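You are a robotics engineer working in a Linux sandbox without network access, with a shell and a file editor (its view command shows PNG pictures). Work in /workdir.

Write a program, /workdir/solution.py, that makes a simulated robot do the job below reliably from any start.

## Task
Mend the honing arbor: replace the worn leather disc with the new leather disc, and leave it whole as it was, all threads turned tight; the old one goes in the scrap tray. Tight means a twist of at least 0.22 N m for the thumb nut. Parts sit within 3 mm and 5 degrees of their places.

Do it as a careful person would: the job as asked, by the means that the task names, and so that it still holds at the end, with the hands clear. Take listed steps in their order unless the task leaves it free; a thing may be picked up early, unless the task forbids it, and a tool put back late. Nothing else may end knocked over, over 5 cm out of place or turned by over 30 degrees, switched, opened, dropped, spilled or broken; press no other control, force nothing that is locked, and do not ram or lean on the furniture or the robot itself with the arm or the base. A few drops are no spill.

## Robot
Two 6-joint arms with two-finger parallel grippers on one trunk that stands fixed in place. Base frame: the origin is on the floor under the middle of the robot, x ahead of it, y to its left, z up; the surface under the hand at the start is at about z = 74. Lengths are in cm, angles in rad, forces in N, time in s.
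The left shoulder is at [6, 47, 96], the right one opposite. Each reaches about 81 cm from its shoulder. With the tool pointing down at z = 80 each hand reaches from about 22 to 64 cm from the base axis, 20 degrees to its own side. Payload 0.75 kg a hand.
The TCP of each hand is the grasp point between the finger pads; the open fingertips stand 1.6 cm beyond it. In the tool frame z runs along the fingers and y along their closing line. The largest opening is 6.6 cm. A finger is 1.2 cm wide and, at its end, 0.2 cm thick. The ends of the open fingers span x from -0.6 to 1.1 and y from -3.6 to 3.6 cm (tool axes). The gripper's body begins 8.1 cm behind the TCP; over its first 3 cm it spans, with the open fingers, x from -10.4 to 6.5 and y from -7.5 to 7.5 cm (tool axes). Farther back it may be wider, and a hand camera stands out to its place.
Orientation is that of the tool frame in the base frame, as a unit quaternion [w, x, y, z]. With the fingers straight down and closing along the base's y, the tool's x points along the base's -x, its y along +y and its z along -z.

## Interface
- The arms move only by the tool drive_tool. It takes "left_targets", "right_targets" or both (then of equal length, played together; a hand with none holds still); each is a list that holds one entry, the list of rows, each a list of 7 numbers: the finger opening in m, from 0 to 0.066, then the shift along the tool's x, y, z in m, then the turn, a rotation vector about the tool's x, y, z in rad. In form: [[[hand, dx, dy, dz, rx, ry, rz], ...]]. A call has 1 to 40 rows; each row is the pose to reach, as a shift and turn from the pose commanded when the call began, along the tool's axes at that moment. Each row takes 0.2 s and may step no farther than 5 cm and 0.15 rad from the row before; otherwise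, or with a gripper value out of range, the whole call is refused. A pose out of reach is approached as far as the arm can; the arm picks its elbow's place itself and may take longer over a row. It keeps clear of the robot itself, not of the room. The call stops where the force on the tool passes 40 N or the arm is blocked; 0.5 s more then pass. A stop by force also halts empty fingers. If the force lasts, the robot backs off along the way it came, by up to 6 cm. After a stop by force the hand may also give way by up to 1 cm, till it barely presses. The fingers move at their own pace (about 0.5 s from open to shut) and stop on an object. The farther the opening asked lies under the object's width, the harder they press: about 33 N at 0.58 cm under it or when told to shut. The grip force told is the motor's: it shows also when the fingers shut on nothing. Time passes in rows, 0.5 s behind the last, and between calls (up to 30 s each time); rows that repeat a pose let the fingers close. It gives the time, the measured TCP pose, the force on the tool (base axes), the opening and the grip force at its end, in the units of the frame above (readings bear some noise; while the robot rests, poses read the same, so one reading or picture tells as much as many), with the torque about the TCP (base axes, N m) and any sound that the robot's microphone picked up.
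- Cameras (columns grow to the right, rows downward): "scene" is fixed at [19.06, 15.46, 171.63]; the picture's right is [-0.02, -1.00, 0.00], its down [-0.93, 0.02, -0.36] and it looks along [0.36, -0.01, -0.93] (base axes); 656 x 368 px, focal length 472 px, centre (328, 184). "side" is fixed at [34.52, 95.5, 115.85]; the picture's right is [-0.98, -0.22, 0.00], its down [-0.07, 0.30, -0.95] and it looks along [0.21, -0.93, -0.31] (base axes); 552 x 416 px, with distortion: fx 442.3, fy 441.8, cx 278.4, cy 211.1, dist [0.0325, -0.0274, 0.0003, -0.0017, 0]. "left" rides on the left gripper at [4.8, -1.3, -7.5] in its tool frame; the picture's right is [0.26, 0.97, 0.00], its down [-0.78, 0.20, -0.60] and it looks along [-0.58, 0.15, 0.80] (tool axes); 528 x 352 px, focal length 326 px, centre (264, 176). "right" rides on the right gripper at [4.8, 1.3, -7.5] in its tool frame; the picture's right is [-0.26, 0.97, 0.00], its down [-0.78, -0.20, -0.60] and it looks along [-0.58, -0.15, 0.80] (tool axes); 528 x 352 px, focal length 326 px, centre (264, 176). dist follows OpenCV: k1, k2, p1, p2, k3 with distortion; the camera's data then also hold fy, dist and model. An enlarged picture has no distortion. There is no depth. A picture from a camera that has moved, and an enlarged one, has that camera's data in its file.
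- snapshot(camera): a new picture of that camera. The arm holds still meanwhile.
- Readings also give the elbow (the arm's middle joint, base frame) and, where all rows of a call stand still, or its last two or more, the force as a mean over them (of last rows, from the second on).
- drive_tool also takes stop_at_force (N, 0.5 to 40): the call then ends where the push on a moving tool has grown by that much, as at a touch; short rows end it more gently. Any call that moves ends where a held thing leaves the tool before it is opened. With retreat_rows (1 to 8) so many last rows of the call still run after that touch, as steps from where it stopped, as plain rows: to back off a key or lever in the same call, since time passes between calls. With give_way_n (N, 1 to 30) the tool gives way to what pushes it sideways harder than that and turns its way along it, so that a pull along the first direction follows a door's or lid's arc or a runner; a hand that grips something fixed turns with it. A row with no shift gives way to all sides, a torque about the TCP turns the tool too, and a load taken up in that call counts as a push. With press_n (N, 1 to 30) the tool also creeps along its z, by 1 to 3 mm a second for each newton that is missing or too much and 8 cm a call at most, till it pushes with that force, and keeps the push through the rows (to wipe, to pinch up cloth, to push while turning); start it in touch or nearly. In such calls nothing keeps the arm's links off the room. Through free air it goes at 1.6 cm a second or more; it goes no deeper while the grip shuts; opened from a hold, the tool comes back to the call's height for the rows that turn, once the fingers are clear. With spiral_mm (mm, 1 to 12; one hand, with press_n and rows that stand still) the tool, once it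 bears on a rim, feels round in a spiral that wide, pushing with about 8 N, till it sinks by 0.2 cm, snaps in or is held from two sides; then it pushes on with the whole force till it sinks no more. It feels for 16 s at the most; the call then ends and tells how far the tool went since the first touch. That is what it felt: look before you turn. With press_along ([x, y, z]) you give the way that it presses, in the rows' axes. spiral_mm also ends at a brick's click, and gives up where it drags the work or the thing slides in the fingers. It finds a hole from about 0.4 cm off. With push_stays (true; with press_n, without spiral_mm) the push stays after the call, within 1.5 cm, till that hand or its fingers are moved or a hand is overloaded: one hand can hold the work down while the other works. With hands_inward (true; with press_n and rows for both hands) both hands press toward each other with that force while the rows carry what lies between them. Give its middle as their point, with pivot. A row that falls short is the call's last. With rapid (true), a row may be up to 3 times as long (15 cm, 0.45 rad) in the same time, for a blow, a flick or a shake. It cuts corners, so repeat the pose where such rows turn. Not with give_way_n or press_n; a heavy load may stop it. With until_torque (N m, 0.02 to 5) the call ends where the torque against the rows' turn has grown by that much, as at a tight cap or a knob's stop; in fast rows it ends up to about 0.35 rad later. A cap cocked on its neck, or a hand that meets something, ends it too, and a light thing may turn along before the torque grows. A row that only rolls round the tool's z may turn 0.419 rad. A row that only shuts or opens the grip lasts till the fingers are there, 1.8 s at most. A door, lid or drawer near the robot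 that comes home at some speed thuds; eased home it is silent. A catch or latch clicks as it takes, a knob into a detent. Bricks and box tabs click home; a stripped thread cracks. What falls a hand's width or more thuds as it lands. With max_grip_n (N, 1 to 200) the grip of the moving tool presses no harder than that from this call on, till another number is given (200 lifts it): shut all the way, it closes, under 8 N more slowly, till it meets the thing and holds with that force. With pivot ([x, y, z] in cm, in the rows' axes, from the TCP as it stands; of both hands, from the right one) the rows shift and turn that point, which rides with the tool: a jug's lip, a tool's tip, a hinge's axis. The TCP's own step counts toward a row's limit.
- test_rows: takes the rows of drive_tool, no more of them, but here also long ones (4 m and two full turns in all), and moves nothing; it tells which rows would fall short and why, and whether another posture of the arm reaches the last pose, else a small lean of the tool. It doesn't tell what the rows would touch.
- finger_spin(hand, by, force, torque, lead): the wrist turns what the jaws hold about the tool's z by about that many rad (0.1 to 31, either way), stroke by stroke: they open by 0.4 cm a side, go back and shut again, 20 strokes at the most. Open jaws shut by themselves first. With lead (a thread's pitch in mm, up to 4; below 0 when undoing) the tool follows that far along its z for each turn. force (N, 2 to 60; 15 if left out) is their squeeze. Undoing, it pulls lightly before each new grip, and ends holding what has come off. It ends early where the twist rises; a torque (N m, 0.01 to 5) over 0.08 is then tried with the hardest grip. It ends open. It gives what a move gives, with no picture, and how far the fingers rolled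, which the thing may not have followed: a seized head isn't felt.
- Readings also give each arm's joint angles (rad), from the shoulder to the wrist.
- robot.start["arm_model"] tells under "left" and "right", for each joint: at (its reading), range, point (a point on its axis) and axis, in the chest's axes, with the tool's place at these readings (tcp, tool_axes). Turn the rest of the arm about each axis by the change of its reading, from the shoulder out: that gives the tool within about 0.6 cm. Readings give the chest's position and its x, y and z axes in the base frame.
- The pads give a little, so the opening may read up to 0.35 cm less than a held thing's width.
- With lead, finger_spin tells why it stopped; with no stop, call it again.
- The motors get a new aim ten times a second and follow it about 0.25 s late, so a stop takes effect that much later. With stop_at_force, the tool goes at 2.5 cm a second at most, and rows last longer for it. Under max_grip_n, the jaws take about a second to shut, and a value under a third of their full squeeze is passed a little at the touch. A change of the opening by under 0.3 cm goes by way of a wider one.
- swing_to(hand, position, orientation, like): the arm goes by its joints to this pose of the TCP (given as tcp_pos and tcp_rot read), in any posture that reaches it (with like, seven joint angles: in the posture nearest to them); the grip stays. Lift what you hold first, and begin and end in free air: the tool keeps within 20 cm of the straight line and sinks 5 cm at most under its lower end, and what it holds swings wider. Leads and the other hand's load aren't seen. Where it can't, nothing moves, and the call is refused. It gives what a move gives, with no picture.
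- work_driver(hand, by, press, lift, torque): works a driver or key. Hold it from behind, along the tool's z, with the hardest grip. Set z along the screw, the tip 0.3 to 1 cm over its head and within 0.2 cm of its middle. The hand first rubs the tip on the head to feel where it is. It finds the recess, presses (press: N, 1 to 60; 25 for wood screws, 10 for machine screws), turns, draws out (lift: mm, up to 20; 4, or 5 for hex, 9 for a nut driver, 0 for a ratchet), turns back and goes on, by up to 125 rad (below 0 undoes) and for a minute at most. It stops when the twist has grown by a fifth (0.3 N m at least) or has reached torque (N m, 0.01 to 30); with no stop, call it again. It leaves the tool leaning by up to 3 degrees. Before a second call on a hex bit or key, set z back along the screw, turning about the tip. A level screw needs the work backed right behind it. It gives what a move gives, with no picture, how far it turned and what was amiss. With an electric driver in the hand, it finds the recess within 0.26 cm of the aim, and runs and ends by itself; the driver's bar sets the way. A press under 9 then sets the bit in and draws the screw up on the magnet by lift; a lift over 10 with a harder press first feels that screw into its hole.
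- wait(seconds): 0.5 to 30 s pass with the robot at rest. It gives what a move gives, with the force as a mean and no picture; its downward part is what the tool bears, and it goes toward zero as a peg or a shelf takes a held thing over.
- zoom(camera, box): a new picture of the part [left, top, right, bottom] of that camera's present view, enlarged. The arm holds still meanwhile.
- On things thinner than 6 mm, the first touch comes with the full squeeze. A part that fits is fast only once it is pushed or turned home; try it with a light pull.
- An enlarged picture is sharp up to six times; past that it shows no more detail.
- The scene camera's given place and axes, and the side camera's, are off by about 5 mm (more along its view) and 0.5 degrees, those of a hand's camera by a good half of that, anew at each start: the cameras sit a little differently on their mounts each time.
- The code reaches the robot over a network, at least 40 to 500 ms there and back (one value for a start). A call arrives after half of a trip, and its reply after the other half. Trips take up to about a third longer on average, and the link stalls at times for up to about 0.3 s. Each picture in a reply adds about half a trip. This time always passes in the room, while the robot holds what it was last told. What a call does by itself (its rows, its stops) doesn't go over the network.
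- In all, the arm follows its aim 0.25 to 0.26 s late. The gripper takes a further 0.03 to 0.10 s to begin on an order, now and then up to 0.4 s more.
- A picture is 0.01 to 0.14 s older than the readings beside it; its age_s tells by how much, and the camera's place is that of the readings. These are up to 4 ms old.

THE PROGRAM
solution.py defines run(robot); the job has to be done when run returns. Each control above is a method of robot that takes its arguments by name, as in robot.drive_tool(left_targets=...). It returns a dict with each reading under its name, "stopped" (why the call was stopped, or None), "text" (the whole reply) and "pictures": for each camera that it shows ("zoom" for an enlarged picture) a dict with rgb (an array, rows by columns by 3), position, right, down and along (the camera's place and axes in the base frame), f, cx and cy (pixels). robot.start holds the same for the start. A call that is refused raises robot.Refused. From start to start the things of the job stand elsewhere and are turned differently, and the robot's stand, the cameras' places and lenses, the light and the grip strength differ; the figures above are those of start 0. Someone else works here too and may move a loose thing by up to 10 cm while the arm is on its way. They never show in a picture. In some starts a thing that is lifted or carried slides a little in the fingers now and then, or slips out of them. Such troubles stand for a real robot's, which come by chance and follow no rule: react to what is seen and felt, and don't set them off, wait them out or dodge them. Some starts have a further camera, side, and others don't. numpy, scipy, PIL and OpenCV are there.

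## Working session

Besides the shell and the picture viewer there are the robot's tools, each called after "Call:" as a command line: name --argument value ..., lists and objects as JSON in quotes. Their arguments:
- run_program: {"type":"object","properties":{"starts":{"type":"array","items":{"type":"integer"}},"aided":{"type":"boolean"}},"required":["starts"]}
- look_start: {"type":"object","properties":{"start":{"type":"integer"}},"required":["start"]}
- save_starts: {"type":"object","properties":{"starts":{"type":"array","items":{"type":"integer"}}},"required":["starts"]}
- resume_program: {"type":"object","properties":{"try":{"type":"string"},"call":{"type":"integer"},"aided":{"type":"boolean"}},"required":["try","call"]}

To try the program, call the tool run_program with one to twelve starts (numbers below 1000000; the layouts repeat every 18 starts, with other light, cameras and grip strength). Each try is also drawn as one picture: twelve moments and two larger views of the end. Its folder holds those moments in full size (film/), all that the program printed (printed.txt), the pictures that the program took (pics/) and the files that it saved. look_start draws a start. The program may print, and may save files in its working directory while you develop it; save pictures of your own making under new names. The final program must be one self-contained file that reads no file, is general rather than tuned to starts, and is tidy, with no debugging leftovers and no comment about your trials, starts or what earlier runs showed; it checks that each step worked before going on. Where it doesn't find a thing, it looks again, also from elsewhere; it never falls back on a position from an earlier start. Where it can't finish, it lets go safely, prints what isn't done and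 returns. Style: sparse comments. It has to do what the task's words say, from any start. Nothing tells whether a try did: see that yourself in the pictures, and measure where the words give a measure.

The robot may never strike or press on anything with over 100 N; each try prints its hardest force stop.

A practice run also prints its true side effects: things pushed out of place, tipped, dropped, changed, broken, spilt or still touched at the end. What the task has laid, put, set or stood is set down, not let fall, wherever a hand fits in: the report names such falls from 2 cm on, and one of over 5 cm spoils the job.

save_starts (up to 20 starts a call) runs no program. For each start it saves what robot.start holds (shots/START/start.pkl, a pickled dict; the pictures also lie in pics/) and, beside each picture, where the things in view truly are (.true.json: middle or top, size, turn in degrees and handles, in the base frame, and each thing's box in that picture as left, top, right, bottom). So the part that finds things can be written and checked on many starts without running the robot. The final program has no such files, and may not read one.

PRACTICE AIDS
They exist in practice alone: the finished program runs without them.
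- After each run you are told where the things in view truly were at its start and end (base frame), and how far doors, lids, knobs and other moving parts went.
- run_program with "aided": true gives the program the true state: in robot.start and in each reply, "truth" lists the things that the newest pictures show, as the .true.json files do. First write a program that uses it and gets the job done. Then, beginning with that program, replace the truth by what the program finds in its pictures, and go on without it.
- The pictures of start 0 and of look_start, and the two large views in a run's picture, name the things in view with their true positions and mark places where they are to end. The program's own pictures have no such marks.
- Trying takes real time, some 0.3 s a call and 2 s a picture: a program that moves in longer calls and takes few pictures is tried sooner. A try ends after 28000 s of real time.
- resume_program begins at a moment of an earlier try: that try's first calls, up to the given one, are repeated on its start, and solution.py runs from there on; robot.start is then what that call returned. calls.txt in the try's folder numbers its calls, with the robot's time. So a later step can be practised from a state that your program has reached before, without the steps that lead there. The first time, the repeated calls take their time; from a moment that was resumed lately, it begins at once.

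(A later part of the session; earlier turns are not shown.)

View /workdir/dev/m.png

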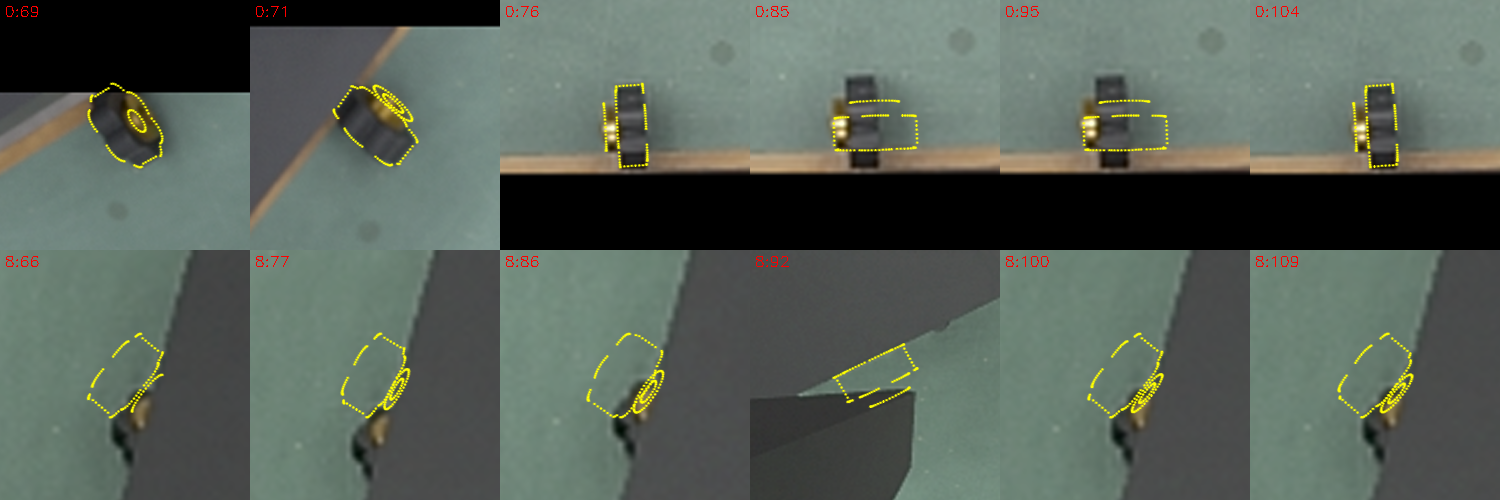

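```bash
cd /workdir; cat build.sh; wc -l src/*.py; cat src/a_geom.py src/b_models.py
```

```text
#!/bin/bash
cd /workdir; cat src/*.py $@ > solution.py; python3 -c "import ast;ast.parse(open('solution.py').read())"; python3 -m pyflakes solution.py 2>/dev/null
  161 src/a_geom.py
  138 src/b_models.py
  215 src/c_view.py
  304 src/d_arm.py
  618 src/e_job.py
 1436 total
"""Replace the worn leather disc of the honing arbor. Lengths are in cm, angles in rad."""
from collections import namedtuple
from contextlib import suppress
from copy import copy
from dataclasses import dataclass
from functools import cached_property, partial
from itertools import product

import cv2
import numpy as np
from scipy.spatial.transform import Rotation

UP = np.array([0.0, 0.0, 1.0])
DOWN = np.diag([-1.0, 1.0, -1.0])
TABLE = 74.0
TRUNK = 16.0
TABLE_TONE = np.float32([-0.7, -0.21, -0.09])
BOARD_TONE = (-0.6, 0.25), (0.03, 0.25), (0.14, 0.35)
BRASS_TONE = (-2.5, 0.8), (0.05, 1.0), (-3.0, -0.25)
OPEN = 6.6
TIP = np.array([0.25, 0.0, 1.71])
# Corners of the hand in its own frame: fingers, rail, camera, the block behind, wrist and, last, the pads.
HAND = np.array([[x, side * y, z] for side in np.linspace(-1, 1, 5) for x, y, z in (
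    (2.5, 5, -5), (-2.5, 5, -5), (3, 7.5, -7), (-3, 7.5, -7), (7, 2, -6.5), (-7, 4.5, -10), (-11, 4.5, -9),
    (-12.5, 4.5, -12), (3, 4, -14), (4, 4, -20), (-4, 4, -20))] + [[0.25, 3.6, 0], [0.25, -3.6, 0]])
SPINDLE_TOP = 14.9
SPINDLE_STEP = 13.3
BORE = 0.52
HUB = 0.6
LOBE = np.pi / 3
THREAD = 0.9
LEAD = 0.15 / (2 * np.pi)
TIGHT = 0.22


@dataclass(frozen=True)
class Thing:
    """tone bounds its brightness, redness and blueness, as logarithms relative to the table's."""
    name: str
    radius: float
    height: float
    tone: tuple = ()
    seat: float = 0.0
    chamfer: float = 0.12
    core: float = 0.0
    grip: float = 2.3

    @property
    def middle(self):
        return (self.height + HUB * (self is NUT)) / 2

    def spot(self, pose):
        return flat(pose.apply(UP * self.middle)) + UP * TABLE

    def flipped(self, pose):
        return Pose(pose.apply(UP * self.height), pose.R @ DOWN, pose.score)

    def facing(self, pose, way):
        """All parts but the nut have like faces; this takes the one toward that way as the top."""
        return pose if self is NUT or pose.axis @ way > 0 else self.flipped(pose)

    def resting(self, p, R):
        """Its pose with these axes on a level surface, its middle over the point p of that."""
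        tilt = angle(R[:, 2], UP)
        ends = np.array([self.middle, self.middle - self.height])
        return Pose(p + UP * (max(ends * np.cos(tilt)) + self.radius * np.sin(tilt)) - R[:, 2] * self.middle, R)


ARBOR = Thing("arbor", 7.5, 15.3, ((-1.5, 0.4), (0.4, 1.5), (-0.1, 0.4)))
TRAY = Thing("scrap tray", 10.3, 3.5, ((-1.2, 0.5), (0.03, 0.35), (0.04, 0.4)))
REEDED = Thing("reeded disc", 2.9, 1.8, seat=5.2, chamfer=0.3)
WORN = Thing("worn leather disc", 2.8, 2.0, ((-2.0, -0.15), (-0.3, 0.25), (-0.3, 0.2)), 8.6, core=1.58)
NEW = Thing("new leather disc", 2.8, 2.0, ((-0.9, 0.7), (0.33, 1.0), (-0.8, -0.1)), 8.6, core=1.58)
FELT = Thing("felt disc", 2.4, 1.8, ((-0.35, 1.2), (0.08, 0.4), (-0.1, 0.2)), 10.6, 0.25, grip=2.25)
FLANGE = Thing("flange", 1.9, 1.1, ((-2.0, 1.0), (0.03, 0.4), (0.0, 0.4)), 12.4, 0.08, grip=2.0)
NUT = Thing("thumb nut", 1.7, 1.8, ((-2.5, -0.3), (0.03, 0.4), (0.0, 0.4)), 13.5, 0.05, core=1.0)


class Trouble(Exception):
    """A step did not work."""


@dataclass
class Pose:
    p: np.ndarray
    R: np.ndarray
    score: float = 0.0

    def __matmul__(self, other):
        return Pose(self.p + self.R @ other.p, self.R @ other.R)

    def inverse(self):
        return Pose(-self.R.T @ self.p, self.R.T)

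    def apply(self, points):
        return points @ self.R.T + self.p

    def shifted(self, by):
        return Pose(self.p + by, self.R)

    @property
    def axis(self):
        return self.R[:, 2]


def upright(p, yaw=0.0):
    return Pose(np.array(p, float), rotation(UP * yaw))


def righted(pose, height=SPINDLE_TOP):
    """The pose set upright about the point at that height on its axis."""
    return Pose(pose.apply(UP * height) - UP * height, rotation(UP * heading(pose.R[:, 0])), pose.score)


def is_tipped(pose):
    return pose.axis[2] < 0.6


def norm(v):
    return np.linalg.norm(v, axis=-1)


def unit(v):
    return v / np.maximum(norm(v), 1e-9)[..., None]


def rotation(vector):
    return cv2.Rodrigues(np.array(vector, float))[0]


def rotation_vector(R):
    w = np.array([R[2, 1] - R[1, 2], R[0, 2] - R[2, 0], R[1, 0] - R[0, 1]]) / 2
    return unit(w) * np.arctan2(norm(w), (np.trace(R) - 1) / 2)


def angle(a, b):
    return np.arctan2(norm(np.cross(a, b)), a @ b)


def aligning(a, b, most=np.pi):
    """The least rotation that takes direction a toward direction b."""
    return rotation(unit(np.cross(a, b)) * min(angle(a, b), most))


def flat(v):
    return v * np.array([1.0, 1.0, 0.0])


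def heading(v):
    return np.arctan2(v[1], v[0])


def wrap(a, period=2 * np.pi):
    return (a + period / 2) % period - period / 2


def circle(n):
    a = np.linspace(0, 2 * np.pi, n, endpoint=False)
    return np.c_[np.cos(a), np.sin(a), np.zeros(n)]


# ---- Outlines. A model maps the eye's place to the visible edge points and their tangents.

def ring(radius, z, n, eye=None, side=0):
    out = circle(n)
    if side:
        out = out[side * (out @ eye - radius) > 0]
    return out * radius + UP * z, np.cross(UP, out)


def lobes(z, eye, side, span):
    a = (np.arange(6)[:, None] * LOBE + np.linspace(-span, span, 11) * LOBE).ravel()

    def at(a):
        r = 1.455 + 0.31 * np.abs(np.cos(3 * a))
        return np.c_[r * np.cos(a), r * np.sin(a), np.full(len(a), z)]

    points, tangents = at(a), unit(at(a + 1e-3) - at(a))
    facing = side * np.sum((eye - points) * np.cross(tangents, UP), axis=1) > 0
    facing &= side * (unit(points * [1, 1, 0]) @ unit(eye * [1, 1, 0])) > -0.1
    return points[facing], tangents[facing]


def unhidden(edges, eye, cylinders):
    points, tangents = (np.concatenate(a) for a in zip(*edges))
    rays, seen = eye - points, np.ones(len(points), bool)
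    nearest = -np.sum(points[:, :2] * rays[:, :2], axis=1) / np.sum(rays[:, :2] ** 2, axis=1)
    for radius, low, high in cylinders:
        enter = np.maximum((low - points[:, 2]) / rays[:, 2], 0)
        leave = (high - points[:, 2]) / rays[:, 2]
        closest = points + np.clip(nearest, enter, leave)[:, None] * rays
        seen &= (leave <= enter) | (norm(closest[:, :2]) > radius - 0.02)
    return points[seen], tangents[seen]


def flanks(radius, low, high, eye):
    turn = np.arccos(radius / norm(flat(eye)))
    points = [rotation(UP * side * turn) @ unit(flat(eye)) * radius + UP * z
              for side in (-1, 1) for z in np.linspace(low, high, 8)[1:-1]]
    return np.array(points), np.tile(UP, (len(points), 1))


def part_edges(part, eye, z=0.0):
    radius, top = part.radius - 0.025, z + part.height
    low, high = z + (HUB if part is NUT else part.chamfer), top - part.chamfer
    slope = (eye[2] - np.clip(eye[2], low, high)) / max(norm(flat(eye)) - radius, 0.1)
    edge_on = abs(slope) < 0.7
    edges = [flanks(radius, low, high, eye)] if edge_on else []
    for end, rim, facing in ((top, high, slope), (z, low, -slope)):
        if facing > 0.2:
            edges.append(ring(BORE, end, 24))
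        if part is NUT:
            edges.append(lobes(rim, eye, -1, 0.42) if facing > 0 else lobes(rim, eye, 1, 0.3))
            if end == z and facing > -0.4:
                edges.append(ring(part.core, end, 40, eye, int(facing <= 0.2)))
        elif part is FLANGE:
            if facing > 0 or edge_on:
                edges.append(ring(radius, rim, 80, eye, int(facing <= 0)))
        else:
            edges.append(ring(radius, rim, 80, eye, -1 if facing > 0 else 1))
            if part.core and facing > 0.2:
                edges.append(ring(part.core, end, 40))
    return edges


def part_model(part):
    return lambda eye: unhidden(part_edges(part, eye), eye, [])


def arbor_model(stack, rise):
    """rise: how far the top part stands above its seat."""
    def model(eye):
        edges = [ring(ARBOR.radius - 0.05, 1.4, 140, eye, -1), ring(ARBOR.radius, 0.15, 140, eye, 1)]
        solids = [(REEDED.radius, REEDED.seat, REEDED.seat + REEDED.height), (0.5, 0, SPINDLE_TOP)]
        for part in stack:
            z = part.seat + rise * (part is stack[-1])
            edges += part_edges(part, eye, z)
            solids.append((part.radius, z, z + part.height - part.chamfer))
        if not stack:
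            edges += part_edges(REEDED, eye, REEDED.seat)[1:] + [ring(1.2, WORN.seat - 0.05, 40, eye, -1)]
        if solids[-1][2] <= SPINDLE_TOP:
            edges.append(ring(0.39, SPINDLE_TOP, 24))
        return unhidden(edges, eye, solids)
    return model


def finger_lines(width, side):
    """Start, direction and length of the three edges that outline a fingertip."""
    flip, y = np.array([1, side, 1]), width / 2 + 0.02
    return [(flip * [-0.267, y, TIP[2]], flip * [-0.245, 0.05, -1], 2.3),
            (flip * [-0.267, y, TIP[2]], flip * [1.0, 0, 0], 1.04),
            (flip * [0.77, y + 0.08, TIP[2]], flip * [0.245, 0.32, -1], 2.0)]


def finger_model(width):
    edges = [(start + np.linspace(0.15, length - 0.15, 12)[:, None] * way, np.tile(way, (12, 1)))
             for side in (-1, 1) for start, way, length in finger_lines(width, side)]
    return lambda eye: unhidden(edges, eye, [])


def tray_model(eye):
    """The rim, and the foot of the far walls."""
    edges = []
    for out, half, length in zip(circle(4), (8.0, 6.5) * 2, (5.0, 6.5) * 2):
        along = np.cross(UP, out)
        for inset, z, n in [(0.1, TRAY.height, 20)] + [(0.5, 0.6, 10)] * int(eye @ out < 0):
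            middle = out * (half - inset) + UP * z
            edges.append((middle + np.linspace(-length, length, n)[:, None] * along, np.tile(along, (n, 1))))
    return unhidden(edges, eye, [])


def colours(thing, pose, eye):
    """Points that show a thing's colours, each set with the bounds of its tone."""
    if not is_tipped(pose):
        special = {ARBOR: (6.0, 1.8), TRAY: ([6.0, 4.8, 0], 3.0), NUT: (0.8, NUT.height)}
        radius, z = special.get(thing, (0.8 * thing.radius, thing.height))
        return [(circle(32) * radius + UP * z, thing.tone)]
    tinged_by_table = np.array(thing.tone) - [[0.3, 0], [0.12, 0], [0.05, 0]]
    patches = [(ring(0.85 * thing.radius, thing.middle, 32, eye, 1)[0], tinged_by_table)]
    if thing is NUT and eye[2] < 0.2 * norm(eye):
        patches.append((ring(0.8, 0.15, 24, eye, 1)[0], BRASS_TONE))
    return patches


def turned(thing, pose):
    """The pose at as many turns as it takes to match the nut's lobes."""
    return [pose @ upright([0, 0, 0], i * LOBE / 3) for i in range(3 if thing in (NUT, ARBOR) else 1)]


def attitudes(thing, fallen):
    """The ways in which a thing may lie: as it is set down, or else after a fall."""
    if not fallen:
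        return [rotation(UP * yaw) for yaw in (np.arange(0, np.pi, 0.13) if thing is TRAY else [0])]
    if thing in (ARBOR, TRAY):
        return []
    leaning, on_edge = [rotation(way * 0.5) for way in circle(8)], [rotation(way * np.pi / 2) for way in circle(20)]
    return leaning + (on_edge + [DOWN] if thing is NUT else on_edge[:10])
```

```bash
cd /workdir; cat src/c_view.py
```

```text
# ---- Pictures

class View:
    MARGIN = 70

    def __init__(self, picture):
        u, _, v = np.linalg.svd(np.column_stack([picture[k] for k in ("right", "down", "along")]))
        self.camera = Pose(np.array(picture["position"], float), u @ v)
        self.tool = None
        self.f, self.centre = picture["f"], np.array([picture["cx"], picture["cy"]]) - 0.5
        self.rgb = np.asarray(picture["rgb"], np.float32) / 255
        lab = cv2.cvtColor(self.rgb, cv2.COLOR_RGB2Lab) * np.float32([1, 1.5, 1.5])
        self.lab = cv2.GaussianBlur(lab, (0, 0), 0.8)
        self.size = np.array(lab.shape[1::-1])
        self.clear = np.zeros(lab.shape[:2], np.uint8)
        self.clear[3:-3, 3:-3] = 1

    def pixels(self, points):
        local = (points - self.camera.p) @ self.camera.R
        return local[..., :2] / np.maximum(local[..., 2:], 0.1) * self.f + self.centre

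    def cells(self, uv):
        uv = np.clip(np.round(uv), 0, self.size - 1).astype(int)
        return uv[..., 1], uv[..., 0]

    def shows(self, uv):
        return self.clear[self.cells(uv)] > 0

    def cover(self, points):
        """Leave out the part of the picture behind the hull of these points."""
        hull = cv2.convexHull(np.round(self.pixels(points)).astype(np.int32))
        cv2.fillConvexPoly(self.clear, hull, 0)
        cv2.polylines(self.clear, [hull], True, 0, 7)

    @cached_property
    def tones(self):
        red, green, blue = np.log(cv2.GaussianBlur(self.rgb, (0, 0), 1.2) + 0.02).transpose(2, 0, 1)
        tones = np.dstack([green, red - green, blue - green]) - TABLE_TONE
        for _ in range(2):
            sample = tones[::4, ::4][is_table(tones[::4, ::4])]
            tones -= np.median(sample, axis=0) if len(sample) > 50 else 0
        return tones

    def bare(self, points):
        """Whether the empty table is seen at or behind these points."""
        uv = self.pixels(points)
        return self.shows(uv) & is_table(self.tones[self.cells(uv)])

    def looks_flat(self, points):
        """Whether the table or a blue-grey board is seen behind these points, so that nothing stands there."""
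        uv = self.pixels(points)
        return self.bare(points) | self.shows(uv) & within(self.tones[self.cells(uv)], BOARD_TONE)

    def tones_at(self, points):
        uv = self.pixels(points)
        return self.tones[self.cells(uv[self.shows(uv)])]

    def tone_fits(self, thing, pose):
        patches = colours(thing, pose, pose.inverse().apply(self.camera.p))
        samples = [within(self.tones_at(pose.apply(points)), tone) for points, tone in patches]
        return all(len(sample) >= 4 and sample.mean() >= 0.5 for sample in samples)

    def lies_free(self, thing, pose):
        """Tells a thing from a drawing or a larger patch of its colour, by what is round it."""
        axes = self.camera.R if is_tipped(pose) else np.eye(3)
        tones = self.tones_at(pose.apply(UP * thing.middle * is_tipped(pose)) + circle(24) @ axes.T * (thing.radius + 1.5))
        if len(tones) < 8:
            return False
        if thing is TRAY:
            return is_table(tones).mean() > 0.6
        ground = is_table(tones) | within(tones, BOARD_TONE) | within(tones, ARBOR.tone)
        return ground.mean() > 0.52 or (thing in (ARBOR, NEW) and not is_tipped(pose) and np.median(tones[:, 0]) < 0.25)

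    @cached_property
    def edges(self):
        """Edge strength from 0 to 1, for eight directions of the edge's normal."""
        gx, gy = (cv2.Sobel(self.lab, cv2.CV_32F, i, 1 - i, scale=1 / 8) for i in (1, 0))
        xx, xy, yy = (np.einsum("ijk,ijk->ij", a, b) for a, b in ((gx, gx), (gx, gy), (gy, gy)))
        maps = []
        for c, s, _ in circle(16)[:8].tolist():
            across = np.abs(c * c * xx + 2 * c * s * xy + s * s * yy)
            strength = np.clip((np.sqrt(across) - 1.5 * np.sqrt(np.abs(xx + yy - across))) / 3, 0, 1)
            strength = cv2.GaussianBlur(cv2.dilate(strength, np.ones((3, 3))), (0, 0), 1.5)
            maps.append(np.pad(np.where(self.clear, strength, np.float32(0.2)), self.MARGIN, constant_values=0.2))
        return maps

    def outline(self, model, pose):
        points, tangents = model(pose.inverse().apply(self.camera.p))
        uv = self.pixels(pose.apply(points))
        along = unit(self.pixels(pose.apply(points + 0.01 * tangents)) - uv)
        return points, uv, along[:, ::-1] * [1, -1]

    def slide(self, model, pose, reach):
        """Shift the pose at its height, by up to about reach, to where its outline fits best."""
        points, uv, normals = self.outline(model, pose)
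        sight = pose.apply(points).mean(axis=0) - self.camera.p
        depth = sight @ self.camera.axis
        r = int(np.clip(reach * self.f / max(depth, 1), 2, self.MARGIN))
        total = np.zeros((2 * r + 1, 2 * r + 1), np.float32)
        inside = np.all((uv >= 0) & (uv < self.size), axis=1)
        bins = np.round(np.arctan2(normals[inside, 1], normals[inside, 0]) * 8 / np.pi).astype(int) % 8
        for k, row, col in zip(bins, *np.add(self.cells(uv[inside]), self.MARGIN)):
            total += self.edges[k][row - r:row + r + 1, col - r:col + r + 1]
        shift = np.array(np.unravel_index(total.argmax(), total.shape))[::-1] - r
        ray = sight + self.camera.R[:, :2] @ shift * depth / self.f
        return Pose(pose.p + ray * sight[2] / ray[2] - sight, pose.R, total.max() / len(uv))

    def nearest_edges(self, uv, normals, reach):
        steps = np.arange(-reach - 1, reach + 1.1, 0.5)
        at = (uv[:, None] + steps[:, None] * normals[:, None]).astype(np.float32)
        profile = cv2.remap(self.lab, at[..., 0], at[..., 1], cv2.INTER_CUBIC, borderMode=cv2.BORDER_REPLICATE)
        slope = norm(profile[:, 2:] - profile[:, :-2])
        a, b, c, steps = slope[:, :-2], slope[:, 1:-1], slope[:, 2:], steps[2:-2]
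        merit = np.where((b >= a) & (b > c), np.sqrt(b) * np.exp(-(steps / reach) ** 2), 0)
        peak = np.arange(len(uv)), merit.argmax(axis=1)
        a, b, c, found = a[peak], b[peak], c[peak], merit[peak] > 0
        offset = np.where(found, steps[peak[1]] + 0.25 * (a - c) / np.minimum(a - 2 * b + c, -1e-6), 0)
        return uv + offset[:, None] * normals, found * np.clip((b - 0.7) / 2, 0, 1)

    def fit(self, model, guess, spread, reaches=(14, 10, 6, 4, 3, 2), in_sight=0.5):
        """Pull the outline onto the picture's edges. spread: how far the guess may be off, in shift and turn."""
        spread, x = np.array(spread, float), np.zeros(6)

        def posed(x):
            return Pose(guess.p + x[:3], rotation(x[3:]) @ guess.R)

        def misfit(x):
            return np.sum((self.pixels(posed(x).apply(points)) - goals) * normals, axis=1)

        for reach in reaches:
            outline = self.outline(model, posed(x))
            points, uv, normals = (a[self.shows(outline[1])] for a in outline)
            if len(points) < 0.3 * len(outline[0]):
                return Pose(guess.p, guess.R)
            goals, contrast = self.nearest_edges(uv, normals, reach)
            for _ in range(3):
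                error = misfit(x)
                jacobian = np.column_stack([(misfit(x + 1e-4 * e) - error) / 1e-4 for e in np.eye(6)])
                weighted = jacobian.T * contrast / (1 + (error / (0.3 * reach)) ** 2) ** 2 / (0.5 * reach) ** 2
                x -= np.linalg.solve(weighted @ jacobian + np.diag(spread ** -2), weighted @ error + x / spread ** 2)
        result = posed(x)
        matched = np.sum(np.minimum(3 * contrast, 1) * (np.abs(misfit(x)) < 1.2))
        result.score = matched / max(len(points), in_sight * len(outline[0]))
        return result

    def evidence(self, model, fit):
        """Compares the fits of different models: the more of an outline is found, the more it counts."""
        return (fit.score - 0.6) * self.shows(self.outline(model, fit)[1]).sum() if fit else -np.inf

    def locate(self, thing, model, guess, shift, tilt):
        """The thing's pose near a guess, or None."""
        starts = turned(thing, guess)
        if tilt > 0.2:
            starts += [Pose(start.p, rotation(way * tilt) @ start.R) for start in starts for way in circle(4)]
        spread = [*np.ones(3) * shift, tilt, tilt, 0.2]
        fits = [self.fit(model, self.slide(model, start, 1.5 * spread[0]), spread) for start in starts]
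        known = thing is ARBOR or 0.1 < spread[0] < 1
        return best(fit for fit in fits if fit.score > 0.5 and (known or self.tone_fits(thing, fit)))

    def recognise(self, part, guess, plausible):
        """A loose part's pose near a guess, whichever way it lies, or None."""
        model = part_model(part)
        seen = self.locate(part, model, guess, 2, 0.25)
        if not seen or seen.score < 0.88:
            guesses = [part.resting(part.spot(guess), R) for fallen in (False, True) for R in attitudes(part, fallen)]
            fits = [self.locate(part, model, guess, [2, 2, 0.5], 0.2) for guess in guesses]
            seen = best([seen] + [fit for fit in fits if fit and self.lies_free(part, fit) and plausible(fit)])
        return part.facing(seen, UP) if seen and seen.score > 0.62 else None

    def search(self, thing, model, plausible, fallen=False):
        """The thing's pose anywhere on the table, or None."""
        def likely(pose):
            shows_face = abs(pose.axis @ unit(self.camera.p - pose.p)) > 0.3
            return shows_face and self.tone_fits(thing, pose) and self.lies_free(thing, pose) and plausible(pose)

        spots, around = table_grid(5.0), np.vstack([circle(16) * r for r in (1, 2.2, 3.5, thing.radius)]) + UP * 1.5
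        guesses, fits = [], []
        for spot in spots[self.shows(self.pixels(spots))]:
            if within(self.tones_at(spot + around), thing.tone).sum() > 1:
                slid = (self.slide(model, thing.resting(spot, R), 3.5) for R in attitudes(thing, fallen))
                guesses += ranked(filter(likely, slid))[:2]
        for guess in ranked(guesses)[:12]:
            tilt = 0.06 if thing.radius > 5 else 0.2
            fits += [self.fit(model, self.slide(model, start, 1), [2, 2, 1, tilt, tilt, 0.2], (8, 6, 4, 3, 2), 1)
                     for start in turned(thing, guess)]
        seen = best(fit for fit in fits if fit.score > (0.72 if thing.radius > 5 else 0.76 + 0.02 * fallen) and likely(fit)
                    and abs(fit.p[2] - thing.resting(UP * TABLE, fit.R).p[2]) < 3.5)
        if fallen:
            return seen
        if not seen or seen.score < 0.9:
            seen = best([seen, self.search(thing, model, plausible, True)])
        return righted(seen, thing.height) if seen and seen.axis[2] > 0.93 else seen


def within(tones, bounds):
    low, high = np.array(bounds).T
    return np.all((tones > low) & (tones < high), axis=-1)


def is_table(tones):
    return (np.abs(tones[..., 0] + 0.1) < 0.6) & (norm(tones[..., 1:]) < 0.14)


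def table_grid(step):
    return np.array([[x, y, TABLE] for x in np.arange(20, 80, step) for y in np.arange(-70, 70, step)])


def ranked(poses):
    return sorted(filter(None, poses), key=lambda pose: -pose.score)


def best(poses):
    return next(iter(ranked(poses)), None)
```

```bash
cd /workdir; cat src/d_arm.py
```

```text
# ---- Arms

Posture = namedtuple("Posture", "spare bend droop roll")


class Arm:
    JOINTS = [0, 1, 3, 4, 5, 6]
    STRETCH = 59.6
    SLACK = np.array([0.5, 1.5, 1.0, 0.7, 0.7, 2.0]) / 1000
    # A joint comes to rest behind its aim, by about this much going down and going up.
    LAGS = np.array([[-2, -40, -13, -2.5, -3, -4], [2, -5, 0, 2.5, 4, 4]]) / 1000

    def __init__(self, robot, name):
        self.robot, self.name, self.side = robot, name, 1 if name == "left" else -1
        start = robot.start
        model = start["arm_model"][name]
        self.zero, self.limits, self.axes, self.points = (
            np.array(model[key])[self.JOINTS] for key in ("at", "range", "axis", "point"))
        self.points += start["chest position"]
        self.axes = unit(self.axes)
        self.shoulder = self.points[1]
        u, _, v = np.linalg.svd(np.array(model["tool_axes"]).T)
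        self.home = Pose(np.array(start[name + "_tcp_pos"]), u @ v)
        self.hand_length = norm(self.points[4] - self.home.p)
        self.roll_sense = np.sign(self.axes[5] @ self.home.axis)
        self.skew, self.levelled = np.eye(3), False
        self.opening, self.part, self.hold = OPEN, None, None
        self.take_in(start)
        self.lags = self.LAGS.copy()
        self.aim, self.astray = self.resting_aim(self.q), True

        self.given_mount = Pose(np.array([4.82, -1.275 * self.side, -7.49]), rotation(UP * -0.2588 * self.side)
                                @ rotation([0, -0.6394, 0]) @ rotation(UP * np.pi / 2))
        self.mount = Pose(self.given_mount.p, self.given_mount.R)
        self.camera_bias = self.home.p - (View(start["pictures"][name]).camera @ self.given_mount.inverse()).p

    def take_in(self, reply):
        self.position = np.array(reply[self.name + "_tcp_pos"])
        self.elbow = np.array(reply[self.name + "_elbow"])
        self.width = reply[self.name + "_gripper_width"]
        self.moment = np.array(reply[self.name + "_moment"])
        q = np.array(reply[self.name + "_joint angles"])[self.JOINTS]
        pose, jacobian = self.forward(q)
        j = jacobian[:3]
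        self.q = q + j.T @ np.linalg.solve(j @ j.T + 10 * np.eye(3), self.position - pose.p)

    def forward(self, q):
        link, axes, points = upright([0, 0, 0]), [], []
        for axis, point, turn in zip(self.axes, self.points, q - self.zero):
            axes.append(link.R @ axis)
            points.append(link.apply(point))
            R = rotation(axis * turn)
            link = link @ Pose(point - R @ point, R)
        tool = link @ self.home
        return tool, np.vstack([np.cross(axes, tool.p - np.array(points)).T, np.array(axes).T])

    def joints_for(self, pose, q):
        R = self.skew_at(pose.p).T @ pose.R
        for _ in range(30):
            now, jacobian = self.forward(q)
            error = np.r_[pose.p - now.p, rotation_vector(R @ now.R.T)]
            if norm(error) < 1e-4:
                break
            step = np.linalg.lstsq(jacobian, error, rcond=1e-6)[0]
            q = q + step * min(1, 0.3 / np.abs(step).max())
            q[2] = max(q[2], 0.27)
        if norm(error[:3]) > 1 or np.any(q < self.limits[:, 0]) or np.any(q > self.limits[:, 1]):
            raise Trouble(f"a pose is out of the {self.name} arm's reach")
        return q

    def skew_at(self, p):
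        """Turns the tool's axes as they are read into the true ones."""
        swivel = rotation(UP * heading(p - self.shoulder))
        return swivel @ self.skew @ swivel.T

    def level(self, view, seen):
        """Correct the skew by a thing that stands upright; gives its corrected pose."""
        turn, swivel = aligning(seen.axis, UP), rotation(UP * heading(view.tool.p - self.shoulder))
        self.skew, self.levelled = swivel.T @ turn @ swivel @ self.skew, True
        return Pose(view.tool.p + turn @ (seen.p - view.tool.p), turn @ seen.R)

    @property
    def pose(self):
        return Pose(self.position, self.skew_at(self.position) @ self.forward(self.q)[0].R)

    @property
    def held(self):
        return self.pose @ self.hold

    @property
    def roll(self):
        return self.roll_sense * self.q[5]

    @property
    def twist(self):
        return -self.moment @ self.forward(self.q)[0].axis

    def outward(self, p):
        return unit(flat(p - self.shoulder))

    def yaw(self, pose):
        """The hand's heading, counted so that no turn between two of them passes the wrist's end stop."""
        bearing = heading(pose.p - self.shoulder)
        return bearing + wrap(heading(np.cross(pose.R[:, 1], UP)) - bearing)

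    def posture(self, pose):
        """The reach left over, and the wrist's bend, downward part of that and roll."""
        R = self.skew_at(pose.p).T @ pose.R
        wrist = pose.p - self.hand_length * R[:, 2] - self.shoulder
        across = unit(np.cross(UP, wrist))
        forearm = rotation(across * np.arccos(min(norm(wrist) / (self.STRETCH + 1), 1))) @ unit(wrist)
        hinge = np.cross(forearm, R[:, 2])
        return Posture(self.STRETCH - norm(wrist), angle(forearm, R[:, 2]), hinge @ across, angle(hinge, R[:, 1]))

    def strain(self, pose):
        """From 0 for an easy pose to 1 at the arm's limits; the wrist cannot go through straight."""
        spare, bend, droop, roll = self.posture(pose)
        return max((0.5 - spare) / 1.5, (bend - 1.75) / 0.25, (0.25 - droop) / 0.15, (roll - 2.5) / 0.3, 0)

    def over(self, p, lean=0.0, yaw=0.0, axis=UP):
        """The tool pointing down an axis, its camera toward the shoulder, leaning about the closing line."""
        R = aligning(UP, axis) @ rotation(UP * (heading(p - self.shoulder) + yaw))
        return Pose(np.array(p, float), R @ rotation([0, -lean, 0]) @ DOWN)

    def within_reach(self, pose, spare=0.0):
        """The pose leaning outward as far as the arm needs."""
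        for _ in range(8):
            posture = self.posture(pose)
            lean = max((spare - posture.spare) / self.hand_length, (posture.bend - 2.05) / 2)
            if lean <= 0:
                break
            pose = Pose(pose.p, rotation(np.cross(self.outward(pose.p), UP) * min(lean, 0.12)) @ pose.R)
        return pose

    def drive(self, rows, aim, **options):
        """Rows are opening, shift and turn; aim is where they end, in joint angles."""
        rows = [[float(x) for x in (*np.array(row[:4]) / 100, *row[4:])] for row in rows]
        reply = self.robot.drive_tool(**{self.name + "_targets": [rows]}, **options)
        self.take_in(reply)
        self.aim = self.q if reply["stopped"] else aim
        self.astray |= bool(reply["stopped"]) or "out of reach" in reply["text"]
        return reply["stopped"]

    def follow(self, aims):
        path = [self.aim]
        for aim in aims:
            step = self.forward(path[-1])[0].inverse() @ self.forward(aim)[0]
            n = int(max(norm(step.p) / 4.7, norm(rotation_vector(step.R)) / 0.14)) + 1
            path += list(np.linspace(path[-1], aim, n + 1)[1:])
        for first in range(1, len(path), 40):
            batch, origin = path[first:first + 40], self.forward(self.aim)[0].inverse()
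            steps = [origin @ self.forward(aim)[0] for aim in batch]
            stopped = self.drive([[self.opening, *step.p, *rotation_vector(step.R)] for step in steps], batch[-1])
            if stopped:
                raise Trouble(f"the {self.name} arm {stopped}")

    def load(self, q):
        """The shoulder's lag grows with the arm's outreach."""
        return np.array([1, 0.35 + 0.65 * (np.sin(q[1] + 0.2) + np.sin(q[1] + q[2])) / 1.7, 1, 1, 1, 1])

    def leading_aim(self, q, way):
        return q + np.where(way > 0, self.lags[1], self.lags[0]) * self.load(q)

    def resting_aim(self, q):
        return q + self.lags.mean(axis=0) * self.load(q)

    def swing(self, aim):
        """Rows count from the commanded pose, which only a swing makes exactly known."""
        pose = self.forward(aim)[0]
        x, y, z, w = Rotation.from_matrix(pose.R).as_quat().tolist()
        with suppress(self.robot.Refused):
            self.take_in(self.robot.swing_to(hand=self.name, position=pose.p.tolist(), orientation=[w, x, y, z],
                                             like=np.insert(aim, 2, 0).tolist()))
            self.aim, self.astray = aim, False

    def regain_aim(self):
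        if self.astray:
            self.swing(self.resting_aim(self.q))

    def move(self, *poses, speed=20.0):
        """Go through the poses in straight lines, leading each joint by its lag."""
        self.regain_aim()
        path, last = [], self.pose
        for pose in poses:
            spin = UP * (self.yaw(pose) - self.yaw(last))
            turn = rotation_vector(rotation(-spin) @ pose.R @ last.R.T)
            n = int(max(norm(pose.p - last.p) / (0.2 * speed), norm(turn + spin) / 0.11)) + 1
            shares = np.arange(1, n + 1) / n
            if pose is poses[-1] and speed > 4:
                shares = np.r_[shares[:-1], 1 - 0.4 / n, 1 - 0.1 / n, 1]
            path += [Pose(last.p + (pose.p - last.p) * s, rotation(spin * s) @ rotation(turn * s) @ last.R) for s in shares]
            last = pose
        q, reached, aims, way = self.q, self.q, [], np.zeros(6)
        for pose in path:
            q = self.joints_for(self.within_reach(pose), q)
            moves = np.abs(q - reached) > np.where((q - reached) * way > 0, 0, self.SLACK)
            way, reached = np.where(moves, np.sign(q - reached), way), np.where(moves, q, reached)
            aims.append(np.where(way, self.leading_aim(reached, way), self.resting_aim(reached)))
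        self.follow(aims + aims[-1:] * 2 + [self.resting_aim(q)])

    def nudge(self, step, free=True):
        """Turn single joints a little; friction holds the others."""
        self.regain_aim()
        goal, moves = self.q + step, np.abs(step) > self.SLACK
        lead = np.where(moves, self.leading_aim(goal, step), self.aim)
        ramp = [lead - moves * step * s for s in np.linspace(1, 0, int(np.abs(step).max() / 0.008) + 2)[1:]]
        self.follow(ramp + [lead] * 2 + [np.where(moves, self.resting_aim(goal), self.aim)])
        for i in np.flatnonzero(moves & free):
            self.lags[int(step[i] > 0), i] += 0.6 * np.clip(goal[i] - self.q[i], -0.008, 0.008)
        leeway = np.array([0, 0.015, 0, 0.006, 0.006, 0])
        self.lags = np.clip(self.lags, self.LAGS - leeway, self.LAGS + leeway)

    def leverage(self, point):
        """How each joint shifts a point that rides with the tool."""
        jacobian = self.forward(self.q)[1]
        return jacobian[:3] + np.cross(jacobian[3:].T, self.pose.R @ point).T

    def trim(self, goal, point=TIP, across=0.08, height=0.15):
        """Bring a point of the tool to the goal, by shoulder and wrist alone if it is near."""
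        R = self.pose.R
        for _ in range(8):
            error = goal - self.pose.apply(point)
            wrong = np.array([abs(error[2]) > height] + [norm(error[:2]) > across] * 2)
            if not wrong.any():
                return
            if norm(error[:2]) > 0.6 or abs(error[2]) > 1.2:
                self.move(Pose(goal - R @ point, R), speed=3)
                continue
            joints, step = np.array([1, 3, 4])[wrong], np.zeros(6)
            step[joints] = np.linalg.lstsq(self.leverage(point)[:, joints], error, rcond=None)[0]
            self.nudge(step)
        if norm(goal - self.pose.apply(point)) > 0.7:
            self.astray, self.lags = True, self.LAGS.copy()
            raise Trouble(f"the {self.name} hand does not get to its place")

    def rise(self, by, free=True):
        self.nudge(np.eye(6)[1] * by / self.leverage(TIP)[2, 1], free)

    def wiggle(self, shift):
        step = np.zeros(6)
        step[3:5] = np.linalg.solve(self.leverage(TIP)[:2, 3:5], shift[:2])
        self.follow([self.aim + step * np.sin(phase) for phase in np.linspace(0, 2 * np.pi, 13)[1:]])

    def roll_to(self, angle, step=0.41, opening=None, **options):
        by = angle - self.roll_sense * self.aim[5]
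        turns = np.linspace(0, by, min(int(abs(by) / step), 37) + 2)
        if opening is None:
            turns = turns[1:]
        else:
            self.opening = opening
        rows = [[self.opening, 0, 0, 0, 0, 0, turn] for turn in turns]
        return self.drive(rows, np.r_[self.aim[:5], self.roll_sense * angle], **options)

    def grip(self, opening, **options):
        self.opening = min(opening, OPEN)
        self.drive([[self.opening] + [0.0] * 6] * 2, self.aim, **options)

    def view(self):
        """A picture of the hand's camera, placed where the camera truly is."""
        view = View(self.robot.snapshot(camera=self.name)["pictures"][self.name])
        tool = (view.camera @ self.given_mount.inverse()).shifted(self.camera_bias)
        view.tool = Pose(tool.p, self.skew_at(tool.p) @ tool.R)
        if self.mount.score < 0.95 and self.width > OPEN - 0.2:
            self.find_mount(view)
        view.camera = view.tool @ self.mount
        for side in (-1, 1):
            lines = finger_lines(self.width, side)[::2]
            view.cover(view.tool.apply(np.array([start + s * way for start, way, _ in lines for s in (0, 7)])))
        if self.part:
            self.check_hold(view)
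        return view

    def leave_out_of(self, view):
        ball, wrist = 6 * np.vstack([circle(8), UP, -UP]), self.pose.apply(-UP * self.hand_length)
        view.cover(np.vstack([self.shoulder + ball, self.elbow + ball]))
        view.cover(np.vstack([wrist + ball, self.elbow + 1.5 * ball]))
        view.cover(np.vstack([wrist + ball, self.pose.apply(HAND), self.pose.apply(TIP)]))

    def find_mount(self, view):
        view, fingers = copy(view), finger_model(self.width)
        view.camera = self.given_mount
        guess = view.slide(fingers, upright([0, 0, 0]), 1.0)
        seen = view.fit(fingers, guess, [0.4] * 3 + [0.005] * 3, (16, 12, 8, 5, 3, 2))
        if seen.score > max(self.mount.score, 0.7):
            self.mount = seen.inverse() @ self.given_mount
            self.mount.score = seen.score

    def grips(self, part):
        return self.opening == 0 and -0.7 < self.width - 2 * part.radius < 0.12

    def check_hold(self, view):
        """Measure how the held part sits in the fingers, and leave it out of the view."""
        part, model, guess = self.part, part_model(self.part), view.tool @ self.hold
        if self.width < 0.5:
            raise Trouble(f"the {part.name} has left the fingers")
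        seen = view.locate(part, model, guess, 0.2, 0.06)
        if seen is None or seen.score < 0.75:
            seen = best([seen, view.locate(part, model, guess, 0.7, 0.25)])
        if seen:
            self.hold = view.tool.inverse() @ seen
        self.hold.score = seen.score if seen else 0
        view.cover((view.tool @ self.hold).apply(np.vstack([circle(24) * part.radius + UP * z for z in (0, part.height)])))
```

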